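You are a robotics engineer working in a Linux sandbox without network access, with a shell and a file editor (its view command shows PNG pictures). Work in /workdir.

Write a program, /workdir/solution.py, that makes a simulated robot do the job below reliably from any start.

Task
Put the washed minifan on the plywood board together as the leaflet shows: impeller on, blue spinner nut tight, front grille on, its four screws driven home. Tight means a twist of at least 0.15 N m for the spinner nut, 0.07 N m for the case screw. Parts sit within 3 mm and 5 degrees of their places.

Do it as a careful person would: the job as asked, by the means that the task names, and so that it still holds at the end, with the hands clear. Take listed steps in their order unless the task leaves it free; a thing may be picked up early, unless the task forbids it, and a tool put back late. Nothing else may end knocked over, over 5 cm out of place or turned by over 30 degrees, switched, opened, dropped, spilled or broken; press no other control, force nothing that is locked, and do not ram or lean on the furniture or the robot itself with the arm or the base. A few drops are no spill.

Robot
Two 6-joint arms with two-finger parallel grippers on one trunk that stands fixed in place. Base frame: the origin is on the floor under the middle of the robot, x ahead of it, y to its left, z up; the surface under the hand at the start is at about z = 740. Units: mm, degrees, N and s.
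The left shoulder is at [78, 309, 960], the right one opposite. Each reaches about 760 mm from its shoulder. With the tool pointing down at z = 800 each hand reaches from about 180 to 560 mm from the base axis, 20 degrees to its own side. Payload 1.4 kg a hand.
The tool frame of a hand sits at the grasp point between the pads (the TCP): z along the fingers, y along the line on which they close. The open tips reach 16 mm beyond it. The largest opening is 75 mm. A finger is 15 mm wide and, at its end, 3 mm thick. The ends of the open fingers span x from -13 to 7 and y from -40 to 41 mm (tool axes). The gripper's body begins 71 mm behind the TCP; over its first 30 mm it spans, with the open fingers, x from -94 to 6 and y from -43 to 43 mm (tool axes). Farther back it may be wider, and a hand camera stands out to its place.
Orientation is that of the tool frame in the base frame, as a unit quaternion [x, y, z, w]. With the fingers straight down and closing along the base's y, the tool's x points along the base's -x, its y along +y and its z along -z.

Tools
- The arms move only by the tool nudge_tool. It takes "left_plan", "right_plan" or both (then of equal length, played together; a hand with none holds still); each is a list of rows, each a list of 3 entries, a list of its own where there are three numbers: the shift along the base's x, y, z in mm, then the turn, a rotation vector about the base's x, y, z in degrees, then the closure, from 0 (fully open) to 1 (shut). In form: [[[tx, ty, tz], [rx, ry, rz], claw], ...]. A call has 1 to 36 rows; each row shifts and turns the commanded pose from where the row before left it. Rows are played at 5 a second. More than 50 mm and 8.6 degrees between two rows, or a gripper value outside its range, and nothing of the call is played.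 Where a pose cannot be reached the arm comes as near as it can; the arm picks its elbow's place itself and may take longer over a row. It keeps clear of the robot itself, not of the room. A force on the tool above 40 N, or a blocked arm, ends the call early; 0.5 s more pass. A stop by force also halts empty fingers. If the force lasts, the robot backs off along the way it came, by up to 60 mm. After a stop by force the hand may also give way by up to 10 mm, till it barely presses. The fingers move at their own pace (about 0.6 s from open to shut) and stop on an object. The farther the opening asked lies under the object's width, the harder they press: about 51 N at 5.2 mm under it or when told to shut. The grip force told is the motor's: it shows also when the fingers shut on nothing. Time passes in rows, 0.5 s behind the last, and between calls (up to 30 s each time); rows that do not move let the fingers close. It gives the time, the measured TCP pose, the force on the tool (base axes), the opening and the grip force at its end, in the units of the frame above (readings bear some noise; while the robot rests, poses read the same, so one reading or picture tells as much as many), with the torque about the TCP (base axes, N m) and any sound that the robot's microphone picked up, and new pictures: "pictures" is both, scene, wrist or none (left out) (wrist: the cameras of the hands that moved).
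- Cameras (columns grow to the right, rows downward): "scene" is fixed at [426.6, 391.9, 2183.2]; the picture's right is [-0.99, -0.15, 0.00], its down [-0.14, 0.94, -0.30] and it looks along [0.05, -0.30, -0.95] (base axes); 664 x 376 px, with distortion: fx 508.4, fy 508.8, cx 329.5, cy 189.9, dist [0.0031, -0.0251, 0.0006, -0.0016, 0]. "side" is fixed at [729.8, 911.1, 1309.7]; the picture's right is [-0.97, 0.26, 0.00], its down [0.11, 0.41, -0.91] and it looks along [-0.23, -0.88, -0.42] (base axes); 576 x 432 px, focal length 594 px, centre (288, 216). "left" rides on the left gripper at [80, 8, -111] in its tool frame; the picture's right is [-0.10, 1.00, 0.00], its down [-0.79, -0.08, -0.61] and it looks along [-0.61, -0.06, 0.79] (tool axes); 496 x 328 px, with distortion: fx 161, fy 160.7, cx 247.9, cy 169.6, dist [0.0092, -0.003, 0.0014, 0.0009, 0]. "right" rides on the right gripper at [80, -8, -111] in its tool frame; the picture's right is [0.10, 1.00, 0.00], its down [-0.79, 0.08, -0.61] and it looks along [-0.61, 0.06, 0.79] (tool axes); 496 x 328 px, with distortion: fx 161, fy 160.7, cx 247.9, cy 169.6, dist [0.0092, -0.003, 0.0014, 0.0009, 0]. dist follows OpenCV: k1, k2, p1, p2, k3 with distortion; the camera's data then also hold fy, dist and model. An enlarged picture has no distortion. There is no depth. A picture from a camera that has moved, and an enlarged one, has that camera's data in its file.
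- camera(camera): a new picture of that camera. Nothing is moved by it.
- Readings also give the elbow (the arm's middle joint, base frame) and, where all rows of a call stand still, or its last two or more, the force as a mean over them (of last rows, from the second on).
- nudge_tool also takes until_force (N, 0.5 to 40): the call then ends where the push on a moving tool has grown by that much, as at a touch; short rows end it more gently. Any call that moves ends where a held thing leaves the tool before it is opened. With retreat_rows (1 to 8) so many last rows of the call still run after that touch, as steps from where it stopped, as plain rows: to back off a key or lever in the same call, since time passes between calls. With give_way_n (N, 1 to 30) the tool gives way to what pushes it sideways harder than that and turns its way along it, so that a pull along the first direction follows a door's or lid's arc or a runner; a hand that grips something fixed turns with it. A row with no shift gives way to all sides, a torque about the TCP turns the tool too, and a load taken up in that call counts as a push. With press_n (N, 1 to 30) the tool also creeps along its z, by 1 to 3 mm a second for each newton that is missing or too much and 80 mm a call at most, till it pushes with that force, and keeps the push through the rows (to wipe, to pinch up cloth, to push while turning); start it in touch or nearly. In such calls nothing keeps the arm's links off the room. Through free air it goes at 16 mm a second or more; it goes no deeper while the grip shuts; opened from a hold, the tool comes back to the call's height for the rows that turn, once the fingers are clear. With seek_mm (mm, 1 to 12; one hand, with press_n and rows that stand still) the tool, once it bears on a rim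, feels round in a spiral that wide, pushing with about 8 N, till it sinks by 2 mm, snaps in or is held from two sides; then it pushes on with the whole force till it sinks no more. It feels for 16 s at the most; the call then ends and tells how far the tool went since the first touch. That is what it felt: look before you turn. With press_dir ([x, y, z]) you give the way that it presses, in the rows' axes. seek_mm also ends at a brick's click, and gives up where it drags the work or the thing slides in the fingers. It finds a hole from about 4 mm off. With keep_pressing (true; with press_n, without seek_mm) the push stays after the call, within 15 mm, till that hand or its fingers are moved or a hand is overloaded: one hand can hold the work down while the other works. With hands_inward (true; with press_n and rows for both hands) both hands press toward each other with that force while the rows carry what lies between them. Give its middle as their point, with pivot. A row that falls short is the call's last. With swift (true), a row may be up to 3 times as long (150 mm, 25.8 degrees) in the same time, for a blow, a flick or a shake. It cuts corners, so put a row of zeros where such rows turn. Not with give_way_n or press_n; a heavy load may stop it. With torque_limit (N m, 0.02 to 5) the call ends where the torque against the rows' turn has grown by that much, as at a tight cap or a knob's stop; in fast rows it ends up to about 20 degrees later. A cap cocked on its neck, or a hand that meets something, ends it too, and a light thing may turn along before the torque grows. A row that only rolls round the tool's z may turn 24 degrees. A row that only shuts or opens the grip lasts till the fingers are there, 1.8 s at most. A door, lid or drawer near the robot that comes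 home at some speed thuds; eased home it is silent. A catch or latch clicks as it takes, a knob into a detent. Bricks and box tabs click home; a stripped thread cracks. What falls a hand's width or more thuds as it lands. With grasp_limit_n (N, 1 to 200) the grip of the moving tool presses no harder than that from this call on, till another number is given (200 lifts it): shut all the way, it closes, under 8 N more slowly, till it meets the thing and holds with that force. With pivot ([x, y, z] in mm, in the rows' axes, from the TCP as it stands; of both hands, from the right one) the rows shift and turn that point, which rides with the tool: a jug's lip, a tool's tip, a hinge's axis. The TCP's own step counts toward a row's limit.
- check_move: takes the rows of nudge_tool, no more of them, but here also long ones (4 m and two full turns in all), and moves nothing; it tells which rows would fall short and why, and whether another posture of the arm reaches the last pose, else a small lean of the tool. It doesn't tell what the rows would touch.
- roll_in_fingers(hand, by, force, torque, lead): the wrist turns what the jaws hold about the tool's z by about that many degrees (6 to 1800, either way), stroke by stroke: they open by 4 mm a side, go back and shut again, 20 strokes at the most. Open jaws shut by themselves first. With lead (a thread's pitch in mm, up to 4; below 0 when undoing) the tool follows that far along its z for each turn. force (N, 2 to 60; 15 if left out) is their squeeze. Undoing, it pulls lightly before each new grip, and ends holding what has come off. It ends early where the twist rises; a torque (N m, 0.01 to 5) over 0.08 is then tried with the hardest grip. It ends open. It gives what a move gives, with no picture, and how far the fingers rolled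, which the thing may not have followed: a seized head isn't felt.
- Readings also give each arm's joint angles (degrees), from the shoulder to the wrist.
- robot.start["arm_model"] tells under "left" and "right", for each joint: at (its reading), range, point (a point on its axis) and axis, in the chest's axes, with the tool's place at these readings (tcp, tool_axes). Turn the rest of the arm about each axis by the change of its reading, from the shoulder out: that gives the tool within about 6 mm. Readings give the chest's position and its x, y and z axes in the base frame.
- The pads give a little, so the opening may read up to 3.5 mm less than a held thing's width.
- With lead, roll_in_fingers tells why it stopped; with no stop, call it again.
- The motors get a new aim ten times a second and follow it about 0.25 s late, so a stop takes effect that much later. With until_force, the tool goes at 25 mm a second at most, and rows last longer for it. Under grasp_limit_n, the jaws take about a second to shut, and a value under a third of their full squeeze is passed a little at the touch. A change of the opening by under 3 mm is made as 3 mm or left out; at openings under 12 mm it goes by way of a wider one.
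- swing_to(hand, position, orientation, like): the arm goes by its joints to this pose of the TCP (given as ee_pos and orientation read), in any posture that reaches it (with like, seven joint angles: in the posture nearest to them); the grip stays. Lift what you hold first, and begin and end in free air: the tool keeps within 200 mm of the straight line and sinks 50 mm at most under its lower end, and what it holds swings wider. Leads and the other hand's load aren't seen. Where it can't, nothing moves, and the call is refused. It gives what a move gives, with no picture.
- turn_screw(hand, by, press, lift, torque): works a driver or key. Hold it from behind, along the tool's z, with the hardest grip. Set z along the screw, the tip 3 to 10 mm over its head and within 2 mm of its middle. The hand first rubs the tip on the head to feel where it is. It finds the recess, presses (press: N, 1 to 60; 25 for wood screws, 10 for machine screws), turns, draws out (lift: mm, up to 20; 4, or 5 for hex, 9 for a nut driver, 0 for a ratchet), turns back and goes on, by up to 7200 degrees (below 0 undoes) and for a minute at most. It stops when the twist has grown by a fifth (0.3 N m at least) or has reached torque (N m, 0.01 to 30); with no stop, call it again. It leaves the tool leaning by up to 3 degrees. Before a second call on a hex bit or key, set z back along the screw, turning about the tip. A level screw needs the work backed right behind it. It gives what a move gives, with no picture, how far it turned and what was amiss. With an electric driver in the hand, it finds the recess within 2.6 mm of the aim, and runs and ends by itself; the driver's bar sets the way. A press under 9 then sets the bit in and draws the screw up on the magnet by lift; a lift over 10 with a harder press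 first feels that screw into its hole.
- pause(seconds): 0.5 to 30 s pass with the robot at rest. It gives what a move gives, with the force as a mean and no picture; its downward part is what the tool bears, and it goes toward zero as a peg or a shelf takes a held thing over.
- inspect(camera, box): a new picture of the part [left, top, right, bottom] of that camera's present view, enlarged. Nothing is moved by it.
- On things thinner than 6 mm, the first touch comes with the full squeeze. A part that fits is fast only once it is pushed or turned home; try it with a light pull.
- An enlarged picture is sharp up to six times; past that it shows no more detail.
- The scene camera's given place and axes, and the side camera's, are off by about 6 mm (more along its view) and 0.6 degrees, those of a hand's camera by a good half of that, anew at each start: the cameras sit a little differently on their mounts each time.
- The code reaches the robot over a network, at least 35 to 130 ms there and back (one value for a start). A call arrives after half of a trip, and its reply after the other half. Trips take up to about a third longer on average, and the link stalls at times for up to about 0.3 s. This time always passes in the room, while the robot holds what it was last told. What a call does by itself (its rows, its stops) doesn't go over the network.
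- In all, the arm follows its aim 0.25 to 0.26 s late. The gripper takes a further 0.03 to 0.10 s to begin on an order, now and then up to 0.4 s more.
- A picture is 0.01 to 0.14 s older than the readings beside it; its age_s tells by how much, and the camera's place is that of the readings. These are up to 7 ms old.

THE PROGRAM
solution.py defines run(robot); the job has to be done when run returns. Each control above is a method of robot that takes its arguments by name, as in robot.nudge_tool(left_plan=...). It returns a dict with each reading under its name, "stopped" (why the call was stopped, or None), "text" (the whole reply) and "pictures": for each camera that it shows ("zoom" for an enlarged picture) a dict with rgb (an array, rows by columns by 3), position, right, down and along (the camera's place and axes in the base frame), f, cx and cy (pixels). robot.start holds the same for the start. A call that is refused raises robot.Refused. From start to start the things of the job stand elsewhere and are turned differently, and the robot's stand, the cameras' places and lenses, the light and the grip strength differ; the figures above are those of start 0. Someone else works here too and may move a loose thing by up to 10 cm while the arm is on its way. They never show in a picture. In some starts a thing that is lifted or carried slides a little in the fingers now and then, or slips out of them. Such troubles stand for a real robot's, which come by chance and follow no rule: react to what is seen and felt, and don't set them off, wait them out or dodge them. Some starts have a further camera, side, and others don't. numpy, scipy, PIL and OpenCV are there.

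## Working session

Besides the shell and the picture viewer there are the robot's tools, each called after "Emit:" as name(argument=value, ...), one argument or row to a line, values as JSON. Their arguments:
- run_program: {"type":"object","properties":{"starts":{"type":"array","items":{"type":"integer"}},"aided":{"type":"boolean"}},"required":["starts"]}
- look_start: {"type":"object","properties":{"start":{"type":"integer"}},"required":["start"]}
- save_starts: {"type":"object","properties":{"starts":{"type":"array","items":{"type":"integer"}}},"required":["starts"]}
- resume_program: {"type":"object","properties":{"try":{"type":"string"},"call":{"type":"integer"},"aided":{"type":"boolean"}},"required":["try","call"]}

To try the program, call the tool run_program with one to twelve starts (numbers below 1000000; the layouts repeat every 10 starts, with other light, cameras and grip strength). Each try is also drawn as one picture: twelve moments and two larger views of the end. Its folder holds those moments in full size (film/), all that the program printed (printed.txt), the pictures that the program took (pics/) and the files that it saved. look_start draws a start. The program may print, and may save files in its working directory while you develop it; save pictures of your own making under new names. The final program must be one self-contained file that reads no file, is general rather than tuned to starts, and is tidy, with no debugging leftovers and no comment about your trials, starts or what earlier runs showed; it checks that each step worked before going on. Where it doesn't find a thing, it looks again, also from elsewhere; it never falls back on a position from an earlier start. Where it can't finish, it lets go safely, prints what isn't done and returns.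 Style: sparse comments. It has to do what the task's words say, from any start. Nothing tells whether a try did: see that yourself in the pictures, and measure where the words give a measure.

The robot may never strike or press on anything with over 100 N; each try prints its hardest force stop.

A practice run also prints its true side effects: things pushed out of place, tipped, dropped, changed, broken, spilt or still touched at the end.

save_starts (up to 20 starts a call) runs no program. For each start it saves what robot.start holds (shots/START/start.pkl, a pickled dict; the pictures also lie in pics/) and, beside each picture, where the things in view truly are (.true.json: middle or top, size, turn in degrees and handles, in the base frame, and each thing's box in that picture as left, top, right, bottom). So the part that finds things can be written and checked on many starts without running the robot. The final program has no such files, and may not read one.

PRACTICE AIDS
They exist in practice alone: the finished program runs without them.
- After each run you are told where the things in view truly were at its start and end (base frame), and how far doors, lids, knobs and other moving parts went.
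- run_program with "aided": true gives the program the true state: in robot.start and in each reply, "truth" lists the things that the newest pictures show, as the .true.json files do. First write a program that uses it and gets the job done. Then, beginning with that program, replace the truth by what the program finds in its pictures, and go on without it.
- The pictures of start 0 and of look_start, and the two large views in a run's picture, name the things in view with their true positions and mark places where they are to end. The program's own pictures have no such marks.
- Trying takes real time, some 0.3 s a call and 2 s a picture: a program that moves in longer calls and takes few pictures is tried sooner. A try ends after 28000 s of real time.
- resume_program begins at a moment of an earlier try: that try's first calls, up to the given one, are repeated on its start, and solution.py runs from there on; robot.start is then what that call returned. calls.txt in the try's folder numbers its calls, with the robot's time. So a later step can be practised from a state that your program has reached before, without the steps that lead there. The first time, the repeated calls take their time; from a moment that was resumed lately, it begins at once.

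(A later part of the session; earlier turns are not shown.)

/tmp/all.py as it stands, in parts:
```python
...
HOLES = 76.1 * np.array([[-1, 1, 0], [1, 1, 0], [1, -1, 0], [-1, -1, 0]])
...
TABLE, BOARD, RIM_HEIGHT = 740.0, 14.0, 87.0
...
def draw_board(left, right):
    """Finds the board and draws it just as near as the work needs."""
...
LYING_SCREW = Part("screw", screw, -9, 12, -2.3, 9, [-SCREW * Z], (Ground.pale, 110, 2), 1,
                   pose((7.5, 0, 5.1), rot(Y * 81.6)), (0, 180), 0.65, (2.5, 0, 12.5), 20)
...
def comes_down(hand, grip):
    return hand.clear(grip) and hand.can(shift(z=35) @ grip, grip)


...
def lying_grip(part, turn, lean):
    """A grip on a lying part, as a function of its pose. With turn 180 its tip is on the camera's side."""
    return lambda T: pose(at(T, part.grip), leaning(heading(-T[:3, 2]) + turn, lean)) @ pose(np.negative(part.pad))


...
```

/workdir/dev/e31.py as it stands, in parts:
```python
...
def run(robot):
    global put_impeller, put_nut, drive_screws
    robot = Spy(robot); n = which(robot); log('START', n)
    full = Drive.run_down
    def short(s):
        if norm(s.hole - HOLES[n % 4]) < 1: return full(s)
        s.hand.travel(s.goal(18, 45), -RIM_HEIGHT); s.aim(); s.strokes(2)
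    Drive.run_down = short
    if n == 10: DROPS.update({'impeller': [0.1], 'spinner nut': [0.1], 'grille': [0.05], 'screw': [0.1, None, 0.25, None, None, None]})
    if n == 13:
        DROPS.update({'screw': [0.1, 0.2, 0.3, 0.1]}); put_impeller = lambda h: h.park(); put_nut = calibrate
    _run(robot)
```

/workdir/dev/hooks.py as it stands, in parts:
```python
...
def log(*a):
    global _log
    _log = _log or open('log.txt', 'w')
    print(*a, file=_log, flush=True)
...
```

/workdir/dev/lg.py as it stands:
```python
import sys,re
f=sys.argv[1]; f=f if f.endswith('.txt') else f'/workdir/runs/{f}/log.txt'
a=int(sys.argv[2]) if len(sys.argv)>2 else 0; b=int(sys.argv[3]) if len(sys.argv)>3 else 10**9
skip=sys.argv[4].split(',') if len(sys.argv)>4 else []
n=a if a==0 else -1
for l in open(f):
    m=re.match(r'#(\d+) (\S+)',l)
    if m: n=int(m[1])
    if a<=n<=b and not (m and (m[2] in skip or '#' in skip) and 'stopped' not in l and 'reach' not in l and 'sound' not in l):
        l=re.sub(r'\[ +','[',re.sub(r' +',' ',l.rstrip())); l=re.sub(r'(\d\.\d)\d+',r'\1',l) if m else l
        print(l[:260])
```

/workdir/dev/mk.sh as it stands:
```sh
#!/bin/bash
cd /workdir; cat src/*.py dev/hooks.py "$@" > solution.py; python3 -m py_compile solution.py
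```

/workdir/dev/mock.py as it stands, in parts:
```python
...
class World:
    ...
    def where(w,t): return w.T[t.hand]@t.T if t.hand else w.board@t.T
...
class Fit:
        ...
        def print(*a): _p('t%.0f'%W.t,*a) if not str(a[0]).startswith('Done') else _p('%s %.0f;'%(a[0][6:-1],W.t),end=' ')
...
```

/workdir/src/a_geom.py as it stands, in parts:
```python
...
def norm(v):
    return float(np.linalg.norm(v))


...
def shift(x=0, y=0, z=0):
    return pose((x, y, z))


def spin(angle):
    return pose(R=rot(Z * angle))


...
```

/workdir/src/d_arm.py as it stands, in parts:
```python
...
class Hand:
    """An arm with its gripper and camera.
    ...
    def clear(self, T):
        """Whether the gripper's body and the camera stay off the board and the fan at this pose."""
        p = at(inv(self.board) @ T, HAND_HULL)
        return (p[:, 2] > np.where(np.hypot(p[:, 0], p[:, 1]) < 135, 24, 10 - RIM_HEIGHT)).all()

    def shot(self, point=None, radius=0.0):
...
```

```bash
cd /workdir; python3 - <<'E'
s=open('src/d_arm.py').read()
s=s.replace('''        return (p[:, 2] > np.where(np.hypot(p[:, 0], p[:, 1]) < 135, 24, 10 - RIM_HEIGHT)).all()
''','''        over_fan = (np.hypot(p[:, 0], p[:, 1]) < 112) | (np.linalg.norm(abs(p[:, :2]) - HOLES[1, :2], axis=1) < 34)
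        return (p[:, 2] > np.where(over_fan, 24, 10 - RIM_HEIGHT)).all()
''')
open('src/d_arm.py','w').write(s)
E
cat > dev/cover.py <<'E'
import sys; sys.argv=['x']
src=open('/workdir/dev/mock.py').read().split("if __name__")[0]; exec(src)
for n in (0,2,4,9):
    W=World(n); L,R=Hand(W,'left'),Hand(W,'right'); draw_board(L,R); part=LYING_SCREW
    R.can=lambda *g: min(map(R.room,g))>=2 and not any(W.short('right',T) for T in g)
    print(n)
    for y in range(120,-221,-30):
        row=''
        for x in range(-120,331,30):
            if np.hypot(x,y)<115 or np.linalg.norm(abs(np.array([x,y]))-76.1)<36: row+='  #'; continue
            ok=0
            for a in range(0,180,20):
                seen=R.board@shift(x,y,-87-14*(abs(y)>165))@spin(a)@part.rest
                ok+=any(comes_down(R,lying_grip(part,turn,lean)(seen)) for lean in (0,20,35,-20) for turn in (0,180))
            row+='%3d'%ok
        print('%4d'%y,row,flush=True)
E
(OMP_NUM_THREADS=1 python3 dev/cover.py > /tmp/cover.txt 2>&1 &) ; dev/mk.sh dev/watch.py dev/e31.py; cat > /tmp/t.py <<'E'
import sys,os; sys.argv=['x']; os.makedirs('/tmp/mk',exist_ok=True); os.chdir('/tmp/mk')
m=open('/workdir/dev/mock.py').read().split("if __name__")[0]; exec(m)
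for f in ('hooks','watch','e31'): exec(open(f'/workdir/dev/{f}.py').read())
W=World(13); run(W)
E
OMP_NUM_THREADS=1 python3 /tmp/t.py 2>&1 | tail -20; grep ">>" /tmp/mk/log.txt | cut -c1-150 | head -40; grep -c showerr /tmp/mk/log.txt
```

```text
Done: board in reach.
Done: impeller on.
Done: spinner nut tight.
Done: grille on.
   !! released in the air screw [165.16 -63.91   6.96]
   !! released in the air screw [182.58 -25.21  -1.71]
   !! released in the air screw [103.34 -31.2   51.49]
   !! released in the air screw [204.61 -98.85 -20.28]
Not done: screws in (a screw does not go into its hole).
Not done: screws driven home.
Done: left hand empty.
Done: left hand clear.
Done: right hand empty.
Done: screwdriver back.
Done: board back.
Done: right hand clear.
>> calibrate t21 right [-0.  0. -0.  0. -0.  0.  0.  0. -0.] [609.28 108.8  841.  ] [('motor cag', [])]
>> slide_board t45 [ 166.78 -104.24    0.  ] [486.81 -44.87 841.  ] -93.62041067165715 [('motor cag', [])]
>> draw_board t45 call 30
>> calibrate t66 left [-0.   -0.    0.   -0.    0.01 -0.01 -0.02  0.01 -0.01] [487.08 -45.02 841.  ] [('motor cag', [])]
>> search t71 grille [496.98 204.47 773.7 ] on board [-249.61   -6.05  -67.3 ] 0.0 [('front gri', [])]
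>> take t79 grille True 40.5 [11.86  0.   33.78]
>> in_hand grille True [11.86  0.01 33.79] [-0.44 -0.   -0.9 ]
>> set_on t88 grille True [-0. -0. -0.] tilt 0.0007526212030502475
>> on_cage t94 True [ 0. -0. -0. -0. -0.  0.] [('front gri', []), ('motor cag', [])]
>> put_grille t99 call 67
>> take t113 screw True 7.5 [ 1.26 -0.   11.53]
>> DROPPED screw [167.04 -69.28  26.04] [('case scre', [])]
>> in_hand screw False [ 1.26 -0.   11.53] [-0.59 -0.   -0.81]
>> set_on t117 screw False [ 241.31 -139.93   -2.53] tilt 7.917571076845593e-06
>> lay t120 screw
>> take t128 screw True 7.5 [ 1.26 -0.   11.53]
>> DROPPED screw [184.05 -30.73  17.36] [('case scre', [])]
>> in_hand screw False [ 1.26 -0.   11.53] [-0.59 -0.   -0.81]
>> set_on t132 screw False [ 258.71 -101.26  -11.2 ] tilt 3.0461897115740756e-05
>> lay t135 screw
>> take t143 screw True 7.5 [ 1.26 -0.   11.53]
>> DROPPED screw [105.78 -36.35  70.57] [('case scre', [])]
>> in_hand screw False [ 1.26 -0.   11.53] [-0.59 -0.   -0.81]
>> set_on t148 screw False [ 179.43 -107.24   42.  ] tilt 5.660718871302999e-05
>> lay t151 screw
>> take t160 screw True 7.5 [ 1.26  0.   11.53]
>> DROPPED screw [ 206.01 -104.38   -1.2 ] [('case scre', [])]
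>> in_hand screw False [ 1.26  0.   11.53] [-0.59  0.   -0.81]
>> set_on t163 screw False [ 280.72 -174.89  -29.77] tilt 1.3660378340025536e-05
>> lay t167 screw
>> take t170 screw False 22.0 None
>> take t173 screw False 22.0 None
>> take t176 screw False 22.0 None
>> take t179 screw False 22.0 None
>> take t183 screw False 22.0 None
>> take t186 screw False 22.0 None
>> take t190 screw False 22.0 None
>> take t193 screw False 22.0 None
>> search t199 screw [ 375.36 -242.89  757.79] on board [204.65 -98.78 -83.21] -149.91656176072235 [('case scre', [])]
>> take t208 screw True 7.5 [ 4.52  0.   11.41]
0
```

```bash
cd /workdir; sed -i "s/\[0.1, 0.2, 0.3, 0.1\]/[0.1, 0.2, 0.25]/" dev/e31.py; dev/mk.sh dev/watch.py dev/e31.py; cp -r src old/src_033
```

```text
(no output)
```

Emit:
run_program(
  starts=[0,1,2,3,4,5,6,7,8,9,10,13],
  aided=true,
)

```text
start 0: the program ran to its end; ended at 1114 s after 752 calls; force stops 0; side effects: none; picture: runs/033_start0/film.png
truly, at the start (base frame, mm): fan impeller middle [490.0, -245.0, 769.0], turned -139.0 degrees; front grille middle [790.0, 112.0, 773.0], turned -139.0 degrees; spinner nut middle [606.0, 134.0, 763.0], turned -139.0 degrees; case screw middle [386.0, -70.0, 773.0], turned -139.0 degrees; case screw middle [384.0, -138.0, 773.0], turned -139.0 degrees; case screw middle [352.0, -100.0, 773.0], turned -139.0 degrees; cross screwdriver middle [353.0, -263.0, 769.0], turned -49.0 degrees; motor cage middle [606.0, -58.0, 797.0], turned -139.0 degrees; fan board middle [600.0, -51.0, 780.0], turned -139.0 degrees; perfume box middle [140.0, -479.0, 758.0], turned -142.0 degrees; hair oil box middle [196.0, -543.0, 757.0], turned -137.0 degrees
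truly, at the end (base frame, mm): fan impeller middle [601.0, -46.0, 815.0], turned -117.0 degrees; front grille middle [601.0, -45.0, 854.0], turned -138.0 degrees; spinner nut middle [601.0, -46.0, 839.0], turned -119.0 degrees; case screw middle [708.0, -52.0, 842.0], turned 147.0 degrees; case screw middle [607.0, 61.0, 845.0], turned 63.0 degrees; case screw middle [595.0, -153.0, 846.0], turned 62.0 degrees; case screw middle [494.0, -40.0, 846.0], turned 55.0 degrees; hair oil box middle [196.0, -543.0, 757.0], turned -137.0 degrees; serum box middle [251.0, -608.0, 755.0], turned -136.0 degrees; perfume box middle [140.0, -479.0, 758.0], turned -142.0 degrees; cross screwdriver middle [355.0, -261.0, 769.0], turned -50.0 degrees; mascara box middle [307.0, -672.0, 751.0], turned -134.0 degrees; night cream box middle [105.0, -621.0, 760.0], turned -132.0 degrees; powder box middle [160.0, -686.0, 751.0], turned -145.0 degrees; soap box middle [49.0, -557.0, 754.0], turned -135.0 degrees; lipstick box middle [215.0, -750.0, 752.0], turned -143.0 degrees
Done: board in reach.
Done: impeller on.
Done: spinner nut tight.
Done: grille on.
Done: screws in.
Done: screws driven home.
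Done: left hand empty.
Done: left hand clear.
Done: right hand empty.
Done: screwdriver back.
Done: board back.
Done: right hand clear.

start 1: the program ran to its end; ended at 1281 s after 854 calls; force stops 0; side effects: none; picture: runs/033_start1/film.png
truly, at the start (base frame, mm): fan impeller middle [491.0, -222.0, 769.0], turned -138.0 degrees; front grille middle [784.0, 140.0, 773.0], turned -138.0 degrees; spinner nut middle [580.0, 155.0, 763.0], turned 47.0 degrees; case screw middle [417.0, -87.0, 773.0], turned -138.0 degrees; case screw middle [384.0, -49.0, 773.0], turned -138.0 degrees; case screw middle [384.0, -117.0, 773.0], turned -138.0 degrees; case screw middle [350.0, -79.0, 773.0], turned -138.0 degrees; cross screwdriver middle [355.0, -243.0, 769.0], turned -48.0 degrees; motor cage middle [603.0, -33.0, 797.0], turned -138.0 degrees; perfume box middle [146.0, -462.0, 758.0], turned -141.0 degrees; fan board middle [598.0, -26.0, 780.0], turned -138.0 degrees
truly, at the end (base frame, mm): fan impeller middle [589.0, -43.0, 815.0], turned -120.0 degrees; front grille middle [589.0, -43.0, 854.0], turned -142.0 degrees; spinner nut middle [588.0, -43.0, 839.0], turned 66.0 degrees; case screw middle [601.0, 64.0, 845.0], turned 57.0 degrees; case screw middle [695.0, -56.0, 845.0], turned 66.0 degrees; case screw middle [482.0, -31.0, 846.0], turned 62.0 degrees; case screw middle [576.0, -150.0, 842.0], turned 124.0 degrees; hair oil box middle [203.0, -526.0, 757.0], turned -136.0 degrees; serum box middle [260.0, -589.0, 755.0], turned -135.0 degrees; perfume box middle [146.0, -462.0, 758.0], turned -141.0 degrees; cross screwdriver middle [331.0, -245.0, 769.0], turned -54.0 degrees; mascara box middle [316.0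, -653.0, 751.0], turned -133.0 degrees; night cream box middle [113.0, -605.0, 760.0], turned -131.0 degrees; powder box middle [170.0, -669.0, 751.0], turned -144.0 degrees; lipstick box middle [227.0, -732.0, 752.0], turned -142.0 degrees
Done: board in reach.
Done: impeller on.
Done: spinner nut tight.
Done: grille on.
Done: screws in.
Done: screws driven home.
Done: left hand empty.
Not done: left hand clear (time).
Done: right hand empty.
Not done: screwdriver back (the screwdriver was not found).
Done: board back.
Done: right hand clear.

start 2: the program ran to its end; ended at 1184 s after 780 calls; force stops 0; side effects: none; picture: runs/033_start2/film.png
truly, at the start (base frame, mm): fan impeller middle [661.0, -109.0, 769.0], turned -76.0 degrees; front grille middle [480.0, 321.0, 773.0], turned -76.0 degrees; spinner nut middle [377.0, 149.0, 763.0], turned -9.0 degrees; case screw middle [458.0, -122.0, 773.0], turned -76.0 degrees; case screw middle [517.0, -154.0, 773.0], turned -76.0 degrees; case screw middle [469.0, -166.0, 773.0], turned -76.0 degrees; cross screwdriver middle [615.0, -238.0, 769.0], turned 14.0 degrees; motor cage middle [547.0, 80.0, 797.0], turned -76.0 degrees; fan board middle [539.0, 78.0, 780.0], turned -76.0 degrees
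truly, at the end (base frame, mm): fan impeller middle [518.0, 58.0, 815.0], turned -52.0 degrees; front grille middle [519.0, 58.0, 854.0], turned -77.0 degrees; spinner nut middle [518.0, 58.0, 839.0], turned 30.0 degrees; case screw middle [609.0, 0.0, 845.0], turned 162.0 degrees; case screw middle [461.0, -34.0, 842.0], turned -124.0 degrees; case screw middle [575.0, 149.0, 845.0], turned 152.0 degrees; case screw middle [427.0, 115.0, 845.0], turned 152.0 degrees; cross screwdriver middle [593.0, -259.0, 769.0], turned 11.0 degrees
Done: board in reach.
Done: impeller on.
Done: spinner nut tight.
Done: grille on.
Done: screws in.
Done: screws driven home.
Done: left hand empty.
Done: left hand clear.
Done: right hand empty.
Done: screwdriver back.
Not done: board back (the board does not go back to its place).
Done: right hand clear.

start 3: the program ran to its end; ended at 588 s after 373 calls; force stops 0; side effects: none; picture: runs/033_start3/film.png
truly, at the start (base frame, mm): fan impeller middle [656.0, -106.0, 769.0], turned -95.0 degrees; front grille middle [625.0, 359.0, 773.0], turned -95.0 degrees; spinner nut middle [477.0, 247.0, 763.0], turned -95.0 degrees; case screw middle [510.0, -57.0, 773.0], turned -95.0 degrees; case screw middle [460.0, -52.0, 773.0], turned -95.0 degrees; case screw middle [506.0, -102.0, 773.0], turned -95.0 degrees; case screw middle [456.0, -97.0, 773.0], turned -95.0 degrees; perfume box middle [566.0, -517.0, 758.0], turned -98.0 degrees; cross screwdriver middle [570.0, -214.0, 769.0], turned -5.0 degrees
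truly, at the end (base frame, mm): fan impeller middle [588.0, 113.0, 815.0], turned -67.0 degrees; front grille middle [588.0, 114.0, 854.0], turned -94.0 degrees; spinner nut middle [588.0, 113.0, 839.0], turned -64.0 degrees; case screw middle [502.0, -57.0, 773.0], turned -81.0 degrees; case screw middle [451.0, -53.0, 773.0], turned -93.0 degrees; case screw middle [497.0, -101.0, 773.0], turned -96.0 degrees; case screw middle [447.0, -99.0, 773.0], turned -99.0 degrees; perfume box middle [566.0, -517.0, 758.0], turned -98.0 degrees; soap box middle [555.0, -636.0, 754.0], turned -91.0 degrees; cross screwdriver middle [565.0, -212.0, 769.0], turned -4.0 degrees; hair oil box middle [651.0, -525.0, 757.0], turned -93.0 degrees
truly, parts that move: brown carton left bottom flap turns from 90 (shut) to 0 (open) degrees: 0 at the start, 0 to 0 on the way, 0 at the end
Done: board in reach.
Done: impeller on.
Done: spinner nut tight.
Done: grille on.
Not done: screws in (a screw does not go into its hole).
Not done: screws driven home.
Done: left hand empty.
Done: left hand clear.
Done: right hand empty.
Done: screwdriver back.
Done: board back.
Done: right hand clear.

start 4: the program ran to its end; ended at 522 s after 379 calls; force stops 0; side effects: none; picture: runs/033_start4/film.png
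truly, at the start (base frame, mm): fan impeller middle [525.0, -180.0, 769.0], turned -135.0 degrees; front grille middle [796.0, 199.0, 773.0], turned -135.0 degrees; spinner nut middle [618.0, 223.0, 763.0], turned -77.0 degrees; case screw middle [443.0, -50.0, 773.0], turned -135.0 degrees; case screw middle [407.0, -14.0, 773.0], turned -135.0 degrees; case screw middle [411.0, -82.0, 773.0], turned -135.0 degrees; case screw middle [376.0, -46.0, 773.0], turned -135.0 degrees; cross screwdriver middle [390.0, -209.0, 769.0], turned -45.0 degrees; perfume box middle [195.0, -441.0, 758.0], turned -138.0 degrees; motor cage middle [626.0, 16.0, 797.0], turned -135.0 degrees; hair oil box middle [255.0, -501.0, 757.0], turned -133.0 degrees
truly, at the end (base frame, mm): fan impeller middle [617.0, 18.0, 815.0], turned -178.0 degrees; front grille middle [618.0, 18.0, 854.0], turned -136.0 degrees; spinner nut middle [617.0, 18.0, 839.0], turned -70.0 degrees; case screw middle [619.0, 125.0, 846.0], turned -135.0 degrees; case screw middle [510.0, 20.0, 846.0], turned -143.0 degrees; case screw middle [615.0, -90.0, 846.0], turned -164.0 degrees; hair oil box middle [255.0, -501.0, 757.0], turned -133.0 degrees; serum box middle [316.0, -561.0, 755.0], turned -132.0 degrees; perfume box middle [195.0, -441.0, 758.0], turned -138.0 degrees; mascara box middle [376.0, -620.0, 751.0], turned -130.0 degrees; night cream box middle [171.0, -586.0, 760.0], turned -128.0 degrees; powder box middle [231.0, -646.0, 751.0], turned -141.0 degrees; soap box middle [110.0, -526.0, 754.0], turned -131.0 degrees; cross screwdriver middle [382.0, -208.0, 769.0], turned -46.0 degrees; lipstick box middle [291.0, -706.0, 752.0], turned -139.0 degrees
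Done: board in reach.
Done: impeller on.
Done: spinner nut tight.
Done: grille on.
Not done: screws in (the screw was not found).
Not done: screws driven home.
Done: left hand empty.
Done: left hand clear.
Done: right hand empty.
Done: screwdriver back.
Done: board back.
Done: right hand clear.

start 5: the program ran to its end; ended at 549 s after 381 calls; force stops 0; side effects: none; picture: runs/033_start5/film.png
truly, at the start (base frame, mm): fan impeller middle [497.0, -250.0, 769.0], turned -139.0 degrees; front grille middle [771.0, 86.0, 773.0], turned -140.0 degrees; spinner nut middle [611.0, 130.0, 763.0], turned -139.0 degrees; case screw middle [392.0, -76.0, 773.0], turned -139.0 degrees; case screw middle [391.0, -143.0, 773.0], turned -139.0 degrees; case screw middle [358.0, -105.0, 773.0], turned -139.0 degrees; cross screwdriver middle [361.0, -268.0, 769.0], turned -49.0 degrees; motor cage middle [612.0, -62.0, 797.0], turned -139.0 degrees; perfume box middle [149.0, -485.0, 758.0], turned -142.0 degrees; fan board middle [607.0, -56.0, 780.0], turned -139.0 degrees
truly, at the end (base frame, mm): fan impeller middle [605.0, -53.0, 815.0], turned -118.0 degrees; front grille middle [605.0, -52.0, 854.0], turned -138.0 degrees; spinner nut middle [605.0, -53.0, 839.0], turned -106.0 degrees; case screw middle [712.0, -57.0, 846.0], turned -146.0 degrees; case screw middle [612.0, 50.0, 850.0], turned -80.0 degrees; case screw middle [600.0, -160.0, 846.0], turned -152.0 degrees; case screw middle [497.0, -48.0, 846.0], turned -137.0 degrees; hair oil box middle [204.0, -549.0, 757.0], turned -137.0 degrees; serum box middle [260.0, -613.0, 755.0], turned -136.0 degrees; cross screwdriver middle [365.0, -272.0, 769.0], turned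 -47.0 degrees; mascara box middle [316.0, -678.0, 751.0], turned -134.0 degrees; night cream box middle [114.0, -628.0, 760.0], turned -132.0 degrees; powder box middle [169.0, -692.0, 751.0], turned -145.0 degrees; lipstick box middle [225.0, -756.0, 752.0], turned -143.0 degrees
Done: board in reach.
Done: impeller on.
Done: spinner nut tight.
Done: grille on.
Not done: screws in (the screw was not found).
Not done: screws driven home.
Done: left hand empty.
Done: left hand clear.
Done: right hand empty.
Done: screwdriver back.
Done: board back.
Done: right hand clear.

start 6: the program ran to its end; ended at 563 s after 379 calls; force stops 0; side effects: none; picture: runs/033_start6/film.png
truly, at the start (base frame, mm): fan impeller middle [627.0, -197.0, 769.0], turned -105.0 degrees; front grille middle [671.0, 267.0, 773.0], turned -105.0 degrees; spinner nut middle [507.0, 181.0, 763.0], turned -105.0 degrees; cross screwdriver middle [525.0, -289.0, 769.0], turned -15.0 degrees; motor cage middle [616.0, 23.0, 797.0], turned -105.0 degrees
truly, at the end (base frame, mm): fan impeller middle [605.0, 28.0, 815.0], turned -76.0 degrees; front grille middle [605.0, 29.0, 854.0], turned -105.0 degrees; spinner nut middle [605.0, 28.0, 839.0], turned -82.0 degrees; case screw middle [699.0, 81.0, 846.0], turned -94.0 degrees; case screw middle [664.0, -64.0, 850.0], turned -133.0 degrees; case screw middle [552.0, 122.0, 846.0], turned -74.0 degrees; case screw middle [512.0, -25.0, 846.0], turned -90.0 degrees; perfume box middle [472.0, -587.0, 758.0], turned -108.0 degrees; cross screwdriver middle [517.0, -286.0, 769.0], turned -16.0 degrees; hair oil box middle [554.0, -609.0, 757.0], turned -103.0 degrees; soap box middle [442.0, -703.0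, 754.0], turned -101.0 degrees; night cream box middle [524.0, -725.0, 760.0], turned -98.0 degrees
Done: board in reach.
Done: impeller on.
Done: spinner nut tight.
Done: grille on.
Not done: screws in (the screw was not found).
Not done: screws driven home.
Done: left hand empty.
Done: left hand clear.
Done: right hand empty.
Done: screwdriver back.
Done: board back.
Done: right hand clear.

start 7: the program ran to its end; ended at 608 s after 422 calls; force stops 1, the hardest at 51 N; side effects: wf front on the floor; picture: runs/033_start7/film.png
truly, at the start (base frame, mm): fan impeller middle [614.0, -230.0, 769.0], turned -101.0 degrees; front grille middle [630.0, 236.0, 773.0], turned -101.0 degrees; spinner nut middle [465.0, 151.0, 763.0], turned -26.0 degrees; case screw middle [474.0, -167.0, 773.0], turned -101.0 degrees; case screw middle [425.0, -157.0, 773.0], turned -101.0 degrees; case screw middle [465.0, -211.0, 773.0], turned -101.0 degrees; case screw middle [416.0, -201.0, 773.0], turned -101.0 degrees; cross screwdriver middle [518.0, -328.0, 769.0], turned -11.0 degrees; motor cage middle [590.0, -11.0, 797.0], turned -101.0 degrees; fan board middle [581.0, -10.0, 780.0], turned -101.0 degrees
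truly, at the end (base frame, mm): fan impeller middle [563.0, -10.0, 815.0], turned -72.0 degrees; front grille middle [278.0, -704.0, 20.0], turned 22.0 degrees; spinner nut middle [562.0, -10.0, 839.0], turned 1.0 degrees; case screw middle [502.0, 78.0, 846.0], turned -79.0 degrees; case screw middle [623.0, -99.0, 846.0], turned -87.0 degrees; case screw middle [474.0, -71.0, 846.0], turned -95.0 degrees; cross screwdriver middle [504.0, -329.0, 769.0], turned -11.0 degrees; perfume box middle [484.0, -630.0, 758.0], turned -104.0 degrees; hair oil box middle [567.0, -646.0, 757.0], turned -99.0 degrees; soap box middle [460.0, -747.0, 754.0], turned -97.0 degrees
Done: board in reach.
Done: impeller on.
Done: spinner nut tight.
Done: grille on.
Not done: screws in (the screw was not found).
Not done: screws driven home.
Done: left hand empty.
Done: left hand clear.
Done: right hand empty.
Done: screwdriver back.
Not done: board back (the fan is not to be seen).
Done: right hand clear.

start 8: the program ran to its end; ended at 1363 s after 972 calls; force stops 2, the hardest at 58 N; side effects: none; picture: runs/033_start8/film.png
truly, at the start (base frame, mm): fan impeller middle [494.0, -202.0, 769.0], turned -137.0 degrees; front grille middle [806.0, 162.0, 773.0], turned -61.0 degrees; spinner nut middle [596.0, 181.0, 763.0], turned -137.0 degrees; case screw middle [418.0, -68.0, 773.0], turned -137.0 degrees; case screw middle [384.0, -32.0, 773.0], turned -137.0 degrees; case screw middle [385.0, -99.0, 773.0], turned -137.0 degrees; case screw middle [351.0, -62.0, 773.0], turned -137.0 degrees; cross screwdriver middle [359.0, -225.0, 769.0], turned -47.0 degrees; motor cage middle [603.0, -11.0, 797.0], turned -137.0 degrees; fan board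 middle [598.0, -4.0, 780.0], turned -137.0 degrees; perfume box middle [155.0, -449.0, 758.0], turned -140.0 degrees
truly, at the end (base frame, mm): fan impeller middle [591.0, -20.0, 815.0], turned -122.0 degrees; front grille middle [591.0, -20.0, 854.0], turned -51.0 degrees; spinner nut middle [591.0, -20.0, 839.0], turned -130.0 degrees; case screw middle [698.0, -31.0, 844.0], turned 67.0 degrees; case screw middle [484.0, -10.0, 846.0], turned 62.0 degrees; case screw middle [580.0, -127.0, 846.0], turned -171.0 degrees; hair oil box middle [212.0, -511.0, 757.0], turned -135.0 degrees; serum box middle [270.0, -573.0, 755.0], turned -134.0 degrees; perfume box middle [155.0, -449.0, 758.0], turned -140.0 degrees; mascara box middle [328.0, -636.0, 751.0], turned -132.0 degrees; cross screwdriver middle [337.0, -226.0, 769.0], turned -52.0 degrees; night cream box middle [124.0, -593.0, 760.0], turned -130.0 degrees; powder box middle [182.0, -655.0, 751.0], turned -143.0 degrees; lipstick box middle [240.0, -717.0, 752.0], turned -141.0 degrees
Done: board in reach.
Done: impeller on.
Done: spinner nut tight.
Done: grille on.
Done: screws in.
Not done: screws driven home (time).
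Done: left hand empty.
Done: left hand clear.
Done: right hand empty.
Done: screwdriver back.
Done: board back.
Done: right hand clear.

start 9: the program ran to its end; ended at 1120 s after 757 calls; force stops 0; side effects: none; picture: runs/033_start9/film.png
truly, at the start (base frame, mm): fan impeller middle [668.0, -205.0, 769.0], turned -99.0 degrees; front grille middle [664.0, 261.0, 773.0], turned -99.0 degrees; spinner nut middle [510.0, 159.0, 763.0], turned -99.0 degrees; case screw middle [525.0, -147.0, 773.0], turned -99.0 degrees; case screw middle [475.0, -139.0, 773.0], turned -99.0 degrees; case screw middle [518.0, -192.0, 773.0], turned -99.0 degrees; case screw middle [468.0, -184.0, 773.0], turned -99.0 degrees; perfume box middle [554.0, -609.0, 758.0], turned -102.0 degrees; cross screwdriver middle [576.0, -307.0, 769.0], turned -9.0 degrees
truly, at the end (base frame, mm): fan impeller middle [616.0, 12.0, 815.0], turned -63.0 degrees; front grille middle [617.0, 12.0, 854.0], turned -99.0 degrees; spinner nut middle [616.0, 12.0, 839.0], turned -73.0 degrees; case screw middle [703.0, 75.0, 846.0], turned 168.0 degrees; case screw middle [553.0, 99.0, 846.0], turned 148.0 degrees; case screw middle [679.0, -75.0, 842.0], turned -139.0 degrees; case screw middle [529.0, -51.0, 845.0], turned 131.0 degrees; cross screwdriver middle [563.0, -309.0, 769.0], turned -10.0 degrees; perfume box middle [554.0, -609.0, 758.0], turned -102.0 degrees; soap box middle [535.0, -728.0, 754.0], turned -95.0 degrees; hair oil box middle [638.0, -622.0, 757.0], turned -97.0 degrees
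Done: board in reach.
Done: impeller on.
Done: spinner nut tight.
Done: grille on.
Done: screws in.
Done: screws driven home.
Done: left hand empty.
Done: left hand clear.
Done: right hand empty.
Done: screwdriver back.
Not done: board back (the board does not go back to its place).
Done: right hand clear.

start 10: the program ran to its end; ended at 667 s after 503 calls; force stops 3, the hardest at 54 N; side effects: none; picture: runs/033_start10/film.png
truly, at the start (base frame, mm): fan impeller middle [490.0, -245.0, 769.0], turned -139.0 degrees; front grille middle [790.0, 112.0, 773.0], turned -139.0 degrees; spinner nut middle [606.0, 134.0, 763.0], turned -139.0 degrees; case screw middle [418.0, -108.0, 773.0], turned -139.0 degrees; case screw middle [386.0, -70.0, 773.0], turned -139.0 degrees; cross screwdriver middle [353.0, -263.0, 769.0], turned -49.0 degrees; motor cage middle [606.0, -58.0, 797.0], turned -139.0 degrees; fan board middle [600.0, -51.0, 780.0], turned -139.0 degrees; perfume box middle [140.0, -479.0, 758.0], turned -142.0 degrees
truly, at the end (base frame, mm): fan impeller middle [604.0, -47.0, 815.0], turned 62.0 degrees; front grille middle [605.0, -47.0, 854.0], turned -139.0 degrees; spinner nut middle [604.0, -47.0, 839.0], turned -118.0 degrees; case screw middle [451.0, -64.0, 757.0], turned 40.0 degrees; case screw middle [711.0, -54.0, 846.0], turned 160.0 degrees; case screw middle [611.0, 60.0, 846.0], turned -162.0 degrees; case screw middle [422.0, -51.0, 757.0], turned -119.0 degrees; hair oil box middle [196.0, -543.0, 757.0], turned -137.0 degrees; serum box middle [251.0, -608.0, 755.0], turned -136.0 degrees; perfume box middle [140.0, -479.0, 758.0], turned -142.0 degrees; cross screwdriver middle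 [359.0, -261.0, 769.0], turned -49.0 degrees; mascara box middle [307.0, -672.0, 751.0], turned -134.0 degrees; night cream box middle [105.0, -621.0, 760.0], turned -132.0 degrees; powder box middle [160.0, -686.0, 751.0], turned -145.0 degrees; lipstick box middle [215.0, -750.0, 752.0], turned -143.0 degrees
Done: board in reach.
Done: impeller on.
Done: spinner nut tight.
Done: grille on.
Not done: screws in (the right arm was stopped on its way: stopped in row 16 (right hand): the force on the tool passed its limit at 49 N (the readings are from after the stop); the commanded pose is now the measured one).
Not done: screws driven home.
Done: left hand empty.
Done: left hand clear.
Done: right hand empty.
Done: screwdriver back.
Done: board back.
Done: right hand clear.

start 13: the program ran to its end; ended at 330 s after 235 calls; force stops 1, the hardest at 60 N; side effects: none; picture: runs/033_start13/film.png
truly, at the start (base frame, mm): fan impeller middle [656.0, -107.0, 769.0], turned -95.0 degrees; front grille middle [625.0, 358.0, 773.0], turned -95.0 degrees; spinner nut middle [477.0, 247.0, 763.0], turned -95.0 degrees; case screw middle [510.0, -57.0, 773.0], turned -95.0 degrees; case screw middle [460.0, -53.0, 773.0], turned -95.0 degrees; case screw middle [506.0, -102.0, 773.0], turned -95.0 degrees; case screw middle [456.0, -97.0, 773.0], turned -95.0 degrees; perfume box middle [566.0, -517.0, 758.0], turned -98.0 degrees; soap box middle [555.0, -636.0, 754.0], turned -91.0 degrees; cross screwdriver middle [570.0, -214.0, 769.0], turned -5.0 degrees
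truly, at the end (base frame, mm): fan impeller middle [581.0, -198.0, 769.0], turned -136.0 degrees; front grille middle [674.0, -115.0, 808.0], turned -111.0 degrees; spinner nut middle [410.0, 176.0, 763.0], turned -94.0 degrees; case screw middle [470.0, -116.0, 757.0], turned -62.0 degrees; case screw middle [478.0, -73.0, 757.0], turned -36.0 degrees; case screw middle [503.0, -131.0, 757.0], turned -51.0 degrees; case screw middle [765.0, -67.0, 772.0], turned -178.0 degrees; cross screwdriver middle [514.0, -283.0, 769.0], turned -4.0 degrees; perfume box middle [566.0, -517.0, 758.0], turned -98.0 degrees; soap box middle [555.0, -636.0, 754.0], turned -91.0 degrees; hair oil box middle [651.0, -525.0, 757.0], turned -93.0 degrees
Done: board in reach.
Done: impeller on.
Done: spinner nut tight.
Done: grille on.
Not done: screws in (the screw was not found).
Not done: screws driven home.
Done: left hand empty.
Done: left hand clear.
Done: right hand empty.
Done: screwdriver back.
Not done: board back (the fan is not to be seen).
Done: right hand clear.
```

```bash
cd /workdir; cat > dev/w.py <<'E'
import sys,re
# w.py RUN from to [names]  -> watch lines
f=f'/workdir/runs/{sys.argv[1]}/log.txt'; a,b=sys.argv[2:4]; names=sys.argv[4].split(',') if len(sys.argv)>4 else None; on=a=='-'; n=0
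for l in open(f):
    m=re.match(r'#(\d+)',l)
    if m: n=int(m[1])
    w=l.split()
    if on and (l.startswith('>>') and (not names or w[1] in names) or m and 'stopped' in l and 'torque' not in l or names and re.sub(r'f\d+_','f_',w[0]) in names):
        l=re.sub(r'(\d\.\d)\d+',r'\1',l) if not l.startswith('  ') else l
        print(n,re.sub(r'\.0\b','',re.sub(r'\[ +','[',re.sub(r' +',' ',l.rstrip())))[:330].replace('>> ',''))
    if l.startswith('>> '+a): on=True
    if l.startswith('>> '+b): break
E
for n in 0 1 2 4 5 6 7 8 9; do echo == $n; python3 dev/w.py 033_start$n put_grille put_screws find_heads,set_on; done
```

```text
== 0
277 set_on t417 screw True [-0.7 -0.6 -4.8] tilt 0.2
301 set_on t447 screw True [-0.7 -1.7 -4.5] tilt 0.5
317 set_on t470 screw True [0.6 -0.9 -3.9] tilt 0.1
334 set_on t495 screw True [0.7 0.1 -3.1] tilt 0.4
353 find_heads t509 [(array([0.8, -1.3, 14.9]), [([610, -88, 846], -144, 0)]), (array([0.7, -1.3, 14.4]), [([500, -194, 846], -147, 0)]), (array([0.8, -1, 15.3]), [([395, -84, 846], -161, 0)]), (array([1.2, -1, 15.3]), [([505, 21, 846], -134, 0)])]
== 1
278 set_on t428 screw True [-3.2 0.7 -3.7] tilt 0.8
307 set_on t468 screw True [0.8 0.1 -5.4] tilt 0.2
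330 set_on t497 screw True [1.4 -0.4 -4.8 ] tilt 0.3
348 set_on t523 screw True [0.5 0.3 -3.5] tilt 0.8
367 find_heads t539 [(array([1.6, -1, 15.2]), [([598, -40, 846], -131, 0)]), (array([0.8, -0.8, 14.6]), [([480, -136, 846], -174, 0)]), (array([1.2, -0.5 , 15.8 ]), [([384, -19, 846], -156, 0)]), (array([1.4 , -0.2, 15.4]), [([501, 78, 846], -145, 0)])]
== 2
256 set_on t404 screw True [-0.8 -0.4 -5.4] tilt 0.6
272 set_on t428 screw True [-0.6 -0.3 -5.5] tilt 0.1
295 set_on t462 screw True [-1.1 -0.2 -4.5] tilt 0.6
314 set_on t486 screw True [-1.2 -1.1 -4] tilt 0.6
333 find_heads t501 [(array([0.2, -0.7, 13.7]), [([538, 74, 846], -46, 0)]), (array([0.5 , -1.7, 14.5]), [([568, -75, 846], -42, 0)]), (array([0.4, -1.3, 14.4]), [([418, -104, 846], -67, 0)]), (array([0.2, -0.6, 13.6]), [([389, 45, 846], -38, 0)])]
== 4
251 set_on t374 screw True [-2.3 0.6 -2.9] tilt 1.1
270 set_on t400 screw True [-1 -0.7 -4.5] tilt 0.2
289 set_on t424 screw True [0.2 -0.3 -4.5] tilt 0.1
309 set_on t448 screw True [0.6 -0.6 -4] tilt 0.3
328 find_heads t462 [(None, [([606, 12, 757], -102, 80)]), (array([-0.4, -1.2, 14.4]), [([473, -105, 846], -165, 0)]), (array([0, -0.8, 15.3]), [([370, 6, 846], -144, 0)]), (array([1.7, -0, 16.4]), [([481, 110, 846], -136, 0)])]
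== 5
263 set_on t406 screw True [-0.8 -1.3 -5.8] tilt 0.3
281 set_on t434 screw True [-6.3 0.8 -1] tilt 1.9
297 set_on t457 screw True [0.4 -0.2 -4] tilt 0.5
314 set_on t478 screw True [0.7 -0.3 -4.8] tilt 0.4
333 find_heads t493 [(array([-0.4, -1.7, 14.4]), [([638, -79, 846], -144, 0)]), (array([-0.3, -1.6, 14.1]), [([529, -185, 846], -150, 0)]), (array([0, -1.6, 15.4 ]), [([423, -75, 846], -135, 0)]), (None, [([537, 24, 850], -78, 80)])]
== 6
253 set_on t401 screw True [0.1 -0.3 -5.2] tilt 0.2
273 set_on t432 screw True [-0 0.9 -2.8] tilt 0.4
291 set_on t460 screw True [-6.5 11 -0.3] tilt 3
310 set_on t486 screw True [-0 -0.1 -4.5] tilt 0.2
329 find_heads t502 [(array([0.5, -1.8, 15.3]), []), (None, [([550, -148, 850], -112, 79)]), (array([0.2, -1.1 , 15.2]), [([393, -109, 846], -90, 0)]), (None, [([433, 37, 848], -75, 17)])]
== 7
282 set_on t432 screw True [-3.3 4.7 -2.8 ] tilt 1.4
299 set_on t458 screw True [-0.7 0.2 -3.6] tilt 0.4
319 set_on t486 screw True [0.7 -0.4 -3] tilt 0.4
335 set_on t507 screw True [0.3 -1.8 -4.8] tilt 0.6
354 find_heads t522 [(None, [([605, -12, 757], -61, 80)]), (array([-1.2, 2, 16.3]), [([551, -165, 848], -92, 0)]), (array([0.3, -1.2, 14.2]), [([400, -134, 846], -84, 0)]), (array([0.4, -0.5, 14.6]), [([433, 15, 846], -81, 0)])]
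382 #382 travel t546.8 r at [-73 -130.3 6] err [0. 0. 0.] [-0. -0. -0.] F [-2.9 -3. -0.2] M [0, 0, -0] gap 75 0 stopped in row 13 (right hand): the force on the tool passed its limit at 51 N (the readings are from after the stop); the commanded pose is now the measured one stops so far: 1, the hardest at 51 N | stopped in row 13 (ri
== 8
249 set_on t393 screw True [-0.5 0.3 -4.8] tilt 0.6
269 set_on t421 screw True [-1.5 -1.6 -4.7 ] tilt 0.8
288 set_on t447 screw True [0.2 0.7 -4.8 ] tilt 0.3
304 set_on t468 screw True [0.2 -0.6 -4.2] tilt 0.3
323 find_heads t483 [(array([0.2, -1.4, 14.2]), [([597, -21, 846], -164, 0)]), (array([0.4 , -1.1, 14.2]), [([482, -120, 846], -170, 0)]), (array([1.2, -1.3, 15.4]), [([382, -5, 846], -146, 0)]), (array([1.2, -1, 14.9]), [([498, 94, 846], -164, 0)])]
== 9
262 set_on t394 screw True [-0.2 2 -5.3] tilt 0.6
283 set_on t424 screw True [0.1 0.9 -2.1] tilt 0.4
301 set_on t451 screw True [0.9 -0.5 -3.5] tilt 0.5
320 set_on t475 screw True [0 -0.9 -4.1] tilt 0.3
339 find_heads t490 [(array([-0.1 , -0.7, 14.2]), [([599, -28, 846], -77, 0)]), (array([0.1 , -1.1, 14.3]), [([574, -178, 846], -91, 0)]), (array([0.1, -1.2, 14.8]), [([424, -153, 846], -82, 0)]), (array([0.2, -1.2, 14.7]), [([449, -3, 846], -72, 0)])]
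```

```bash
cd /workdir; python3 dev/w.py 033_start3 put_grille put_screws take,in_hand,set_on,f_screw | head -14; python3 dev/w.py 033_start7 find_heads put_screws; cat /tmp/cover.txt
```

```text
265 take t410 screw True 7.8 [0.9 -0. 10.9]
266  f054_screw score 0.44 n 27 off [-1.68 0.2 1.83 0.15 -0.21 0. ] 0.0s
266  f055_screw score 0.42 n 51 off [1.1 1.22 1.08 4.91 -0.12 0.01] 0.2s
266 in_hand screw False [0.9 -0. 10.9] [-0.6 -0. -0.7]
266 set_on t416 screw False [0.4 -0.3 20.5] tilt 0
269  f056_screw score 0.52 n 27 off [-0.92 0.73 1.53 0.75 1.02 -0. ] 0.0s
269 in_hand screw True [-0.7 0.7 10.3] [-0.6 -0 -0.8 ]
282 take t437 screw True 7.8 [0.6 0 10.4]
283  f059_screw score 0.46 n 26 off [0.35 0.83 1.2 0.77 0.28 -0. ] 0.0s
283  f060_screw score 0.51 n 28 off [-0.29 4.3 -0.56 2.66 1. -0. ] 0.2s
283 in_hand screw False [0.6 0 10.4] [-0.6 0. -0.7]
283 set_on t444 screw False [-1.2 0.5 24.2] tilt 0.6
286  f061_screw score 0.59 n 31 off [-0.38 0.62 1.34 0.4 -0.95 0. ] 0.0s
286 in_hand screw True [-0.7 0.3 9.8] [-0.6 0 -0.7]
382 #382 travel t546.8 r at [-73 -130.3 6] err [0. 0. 0.] [-0. -0. -0.] F [-2.9 -3. -0.2] M [0, 0, -0] gap 75 0 stopped in row 13 (right hand): the force on the tool passed its limit at 51 N (the readings are from after the stop); the commanded pose is now the measured one stops so far: 1, the hardest at 51 N | stopped in row 13 (ri
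394 search FAILED the screw was not found
394 put_screws FAILED the screw was not found
0
 120   0  0  0  1  1  2  6  7  8  9  9  9  9  9  9  9
  90   0  #  #  #  #  #  #  #  7  9  9  9  9  9  9  9
  60   0  #  #  #  #  #  #  #  6  8  9  9  9  9  9  9
  30   0  #  #  #  #  #  #  #  6  7  9  9  9  9  9  9
   0   0  #  #  #  #  #  #  #  5  9  9  9  9  9  9  9
 -30   0  #  #  #  #  #  #  #  6  7  9  9  9  9  9  9
 -60   0  #  #  #  #  #  #  #  7  9  9  9  9  9  9  9
 -90   1  #  #  #  #  #  #  #  8  9  7  6  9  9  9  6
-120   2  2  2  4  4  5  7  8  9  7  5  6  9  9  6  4
-150   3  3  4  7  6  6  9  9  7  6  5  9  9  6  4  0
-180   3  5  5  6  7  8  9  7  5  6  7  9  6  5  1  0
-210   4  5  6  8  9  9  9  8  6  7  9  6  5  1  0  0
2
 120   0  0  0  0  0  0  0  0  1  2  4  4  5  5  5  4
  90   0  #  #  #  #  #  #  #  2  4  5  5  6  7  7  6
  60   0  #  #  #  #  #  #  #  2  3  5  6  8  9  8  8
  30   0  #  #  #  #  #  #  #  3  5  7  8  9  9  9  9
   0   0  #  #  #  #  #  #  #  4  7  9  9  9  9  9  9
 -30   0  #  #  #  #  #  #  #  4  6  9  9  9  9  9  9
 -60   3  #  #  #  #  #  #  #  6  9  9  9  9  9  9  9
 -90   7  #  #  #  #  #  #  #  9  9  9  9  9  9  9  9
-120   8  7  5  6  6  6  7  9  9  9  9  9  9  9  9  9
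-150   9  9  9  8  8  8  9  9  9  9  9  9  9  9  9  9
-180   5  6  7  6  5  7  8  8  9  9  9  9  9  9  9  9
-210   5  5  4  4  6  7  6  7  9  9  9  9  9  9  9  9
4
 120   0  0  0  0  1  2  5  7  8  9  9  9  9  9  9  9
  90   0  #  #  #  #  #  #  #  7  9  9  9  9  9  9  9
  60   0  #  #  #  #  #  #  #  6  8  9  9  9  9  9  9
  30   0  #  #  #  #  #  #  #  6  7  9  9  9  9  9  9
   0   0  #  #  #  #  #  #  #  5  9  9  9  9  9  9  9
 -30   0  #  #  #  #  #  #  #  6  8  9  9  9  9  9  9
 -60   0  #  #  #  #  #  #  #  7  9  8  8  9  9  9  9
 -90   0  #  #  #  #  #  #  #  8  8  7  6  9  9  8  6
-120   0  1  1  3  3  4  7  8  8  7  5  6  9  8  6  4
-150   1  2  3  4  6  6  8  8  7  4  5  9  8  6  4  0
-180   2  4  4  5  5  7  7  5  5  5  7  8  6  4  0  0
-210   2  4  4  5  7  9  8  6  6  7  8  5  3  0  0  0
9
 120   0  0  0  0  0  0  0  1  2  3  5  6  8  8  8  8
  90   0  #  #  #  #  #  #  #  3  5  7  8  9  9  9  9
  60   0  #  #  #  #  #  #  #  4  6  9  9  9  9  9  9
  30   0  #  #  #  #  #  #  #  4  7  9  9  9  9  9  9
   0   0  #  #  #  #  #  #  #  5  7  9  9  9  9  9  9
 -30   0  #  #  #  #  #  #  #  5  7  9  9  9  9  9  9
 -60   2  #  #  #  #  #  #  #  6  9  9  9  9  9  9  9
 -90   5  #  #  #  #  #  #  #  9  9  9  9  9  9  9  9
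-120   7  6  5  6  6  6  7  9  9  9  9  9  9  9  9  9
-150   9  7  9  8  8  7  9  9  9  9  9  9  9  9  9  9
-180   9  8  9  8  7  8  8  8  9  8  9  9  9  9  9  9
-210   9  9  9  9  9  9  9  6  6  8  9  9  9  9  9  9
```

```bash
cd /workdir; python3 dev/lg.py 033_start6 281 294 | cut -c1-200; echo; python3 dev/lg.py 033_start5 271 284 | cut -c1-200
```

```text
#281 settle t442.8 r at [178.8 -128.6 -46.6 ] err [0.5 -0.2 -0.2 ] [-0.3 0.1 0.1] F [1.4 1.1 -0.2] M [0.0, -0.0, 0.0] gap 21.8 0.0
 f056_screw_in_holder score 0.89 n 93 off [-0.86 -1.01 0.45 0.01 -0.21 0. ] 0.1s
#283 take t444.3 r at [178.3 -128.9 -46.8] err [0.4 0.2 -0.5 ] [-0.0 0.0 0.0] F [-0.7 -0.2 -0.5] M [-0.0, 0.0, -0.0] gap 7.7 45.3
#284 take t446.0 r at [177.3 -128.7 -22.7] err [0.4 0.9 -0.9] [0.1 0.0 0.1] F [-0.8 0.5 -0.3] M [0.0, -0.0, 0.0] gap 7.7 45.8
>> take t446 screw True 7.7 [0.9 -0.02 10.02]
#285 travel t451.7 r at [77.5 73.1 48.1] err [-1.3 0.0 0.0] [0.1 0.5 0.0] F [1.7 1.3 0.2] M [0.0, 0.0, 0.0] gap 7.7 45.7
 f057_screw score 0.93 n 44 off [0.42 -0.55 0.35 -1.31 0.74 0. ] 0.1s
>> in_hand screw True [1.45 -0. 9.47] [-0.32 -0.03 -0.95]
 f058_grille score 0.86 n 227 off [2.11 2.86 -0.57 0.05 -0.19 0.05] 0.1s
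#288 settle t453.3 r at [77.9 77.0 37.1] err [0.2 0.6 0.5] [0.1 -0.0 -0.0] F [2.8 0.8 1.1] M [0.0, 0.0, 0.0] gap 7.7 45.7
#289 settle t454.1 r at [78.3 76.9 36.3] err [0.1 0.3 -0.3] [0.1 -0.0 -0.0] F [5.8 1.6 0.4] M [0.0, 0.0, 0.0] gap 7.7 45.5
#290 set_on t456.8 r at [78.5 76.6 31.5] err [-0.2 0.2 11.8] [-0.0 -0.6 -0.1] F [-2. -0.4 16.9] M [0.0, -0.0, 0.0] gap 7.7 45.5
#291 set_on t460.3 r at [72.4 87.5 27.2] err [11.9 3.3 6.8] [0.5 -3.1 -0.1] F [-1.9 0.6 5. ] M [0.0, -0.0, 0.0] gap 7.7 45.9
>> set_on t460 screw True [-6.53 11.03 -0.33] tilt 3.045982734179219
#292 release t461.1 r at [71.1 90.5 27.4] err [2.8 0.4 1.3] [-0.0 -0.3 -0. ] F [-4.2 -1.6 0.9] M [0.0, 0.0, -0.0] gap 7.7 45.4
#293 release t462.2 r at [71.2 89.6 26.6] err [2.1 0.5 0.5] [-0.3 -0.4 -0.0] F [0.5 0.6 0.3] M [0.0, 0.0, 0.0] gap 13.9 0.1
#294 release t464.0 r at [71.2 89.5 73.3] err [0.2 0.0 1.4] [0.0 -0.3 0. ] F [-5. -2.4 -1.2] M [0.0, -0.0, 0.0] gap 13.9 0.1

#272 take t417.4 r at [183.3 -127.9 -44.7] err [0.3 -0.1 -1.2 ] [0.2 -0.1 -0.3 ] F [0.9 0.5 0.2] M [-0.0, 0.0, -0.0] gap 7.9 39.9
#273 take t419.1 r at [183.8 -128.4 -21.6 ] err [-0.7 0.0 -1.8] [0. -0. -0.] F [1.4 0.5 -2.1] M [0.0, -0.0, -0.0] gap 7.9 39.5
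>> take t419 screw True 7.9 [0.83 0. 10.3 ]
#274 travel t425.1 r at [-70.6 -76.6 48.5] err [-0.2 -0.5 0.9] [0.0 0.1 -0.0] F [-1. 0.1 0.7] M [0.0, 0.0, -0.0] gap 7.9 39.5
 f058_screw score 0.51 n 54 off [0.03 -0.73 -0.78 0.01 -0.46 0. ] 0.0s
 f059_screw score 0.65 n 59 off [-9.38 0.54 -4.85 -3.75 0.64 -0.01] 0.3s
>> in_hand screw True [-4.35 0.52 19.51] [-0.54 -0.07 -0.84]
 f060_grille score 0.86 n 155 off [1.84 0.32 1.49 -0.13 0.06 -0.17] 0.1s
#278 settle t426.8 r at [-60.5 -78.0 40.9] err [0.2 -0.1 -2.0] [0.3 0.1 -0.1] F [3.3 2.2 -0.4] M [0.0, 0.0, -0.0] gap 7.9 38.9
#279 settle t427.6 r at [-60.1 -78.5 43.1] err [-0.4 -0.0 0.0] [-0.0 -0.1 -0.2] F [0.1 -0.2 -1.4] M [0.0, -0.0, 0.0] gap 7.9 39.7
#280 set_on t430.1 r at [-64.0 -78.1 32.9 ] err [2.4 2.2 7.4 ] [0.6 -1.1 -0.2] F [0. 0.3 4.7] M [-0.0, 0.0, -0.0] gap 7.7 39.5
#281 set_on t433.6 r at [-66.4 -77.6 32.6 ] err [4.4 3.4 7.2 ] [0.7 -1.6 -0.2] F [-0.9 -2.3 1.8] M [0.0, -0.0, -0.0] gap 7.7 39.0
>> set_on t434 screw True [-6.33 0.85 -1.06] tilt 1.9210602692939878
#282 release t434.3 r at [-66.9 -77.3 33.8] err [0.5 0.1 2.3 ] [0. 0. -0.] F [3.5 2.3 0.9] M [-0.0, 0.0, -0.0] gap 7.7 39.5
#283 release t435.3 r at [-66.0 -78.2 32.5] err [-0.7 0.1 0.9 ] [-0.0 -0.0 0.1 ] F [2. 1.2 0.5] M [0.0, 0.0, -0.0] gap 13.9 0.1
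#284 release t437.3 r at [-66.4 -78.2 76.9] err [0.2 0.1 -0.5] [0.0 -0.1 0.0] F [-1. -1.8 0.2] M [0.0, -0.0, 0.0] gap 13.9 0.0
```

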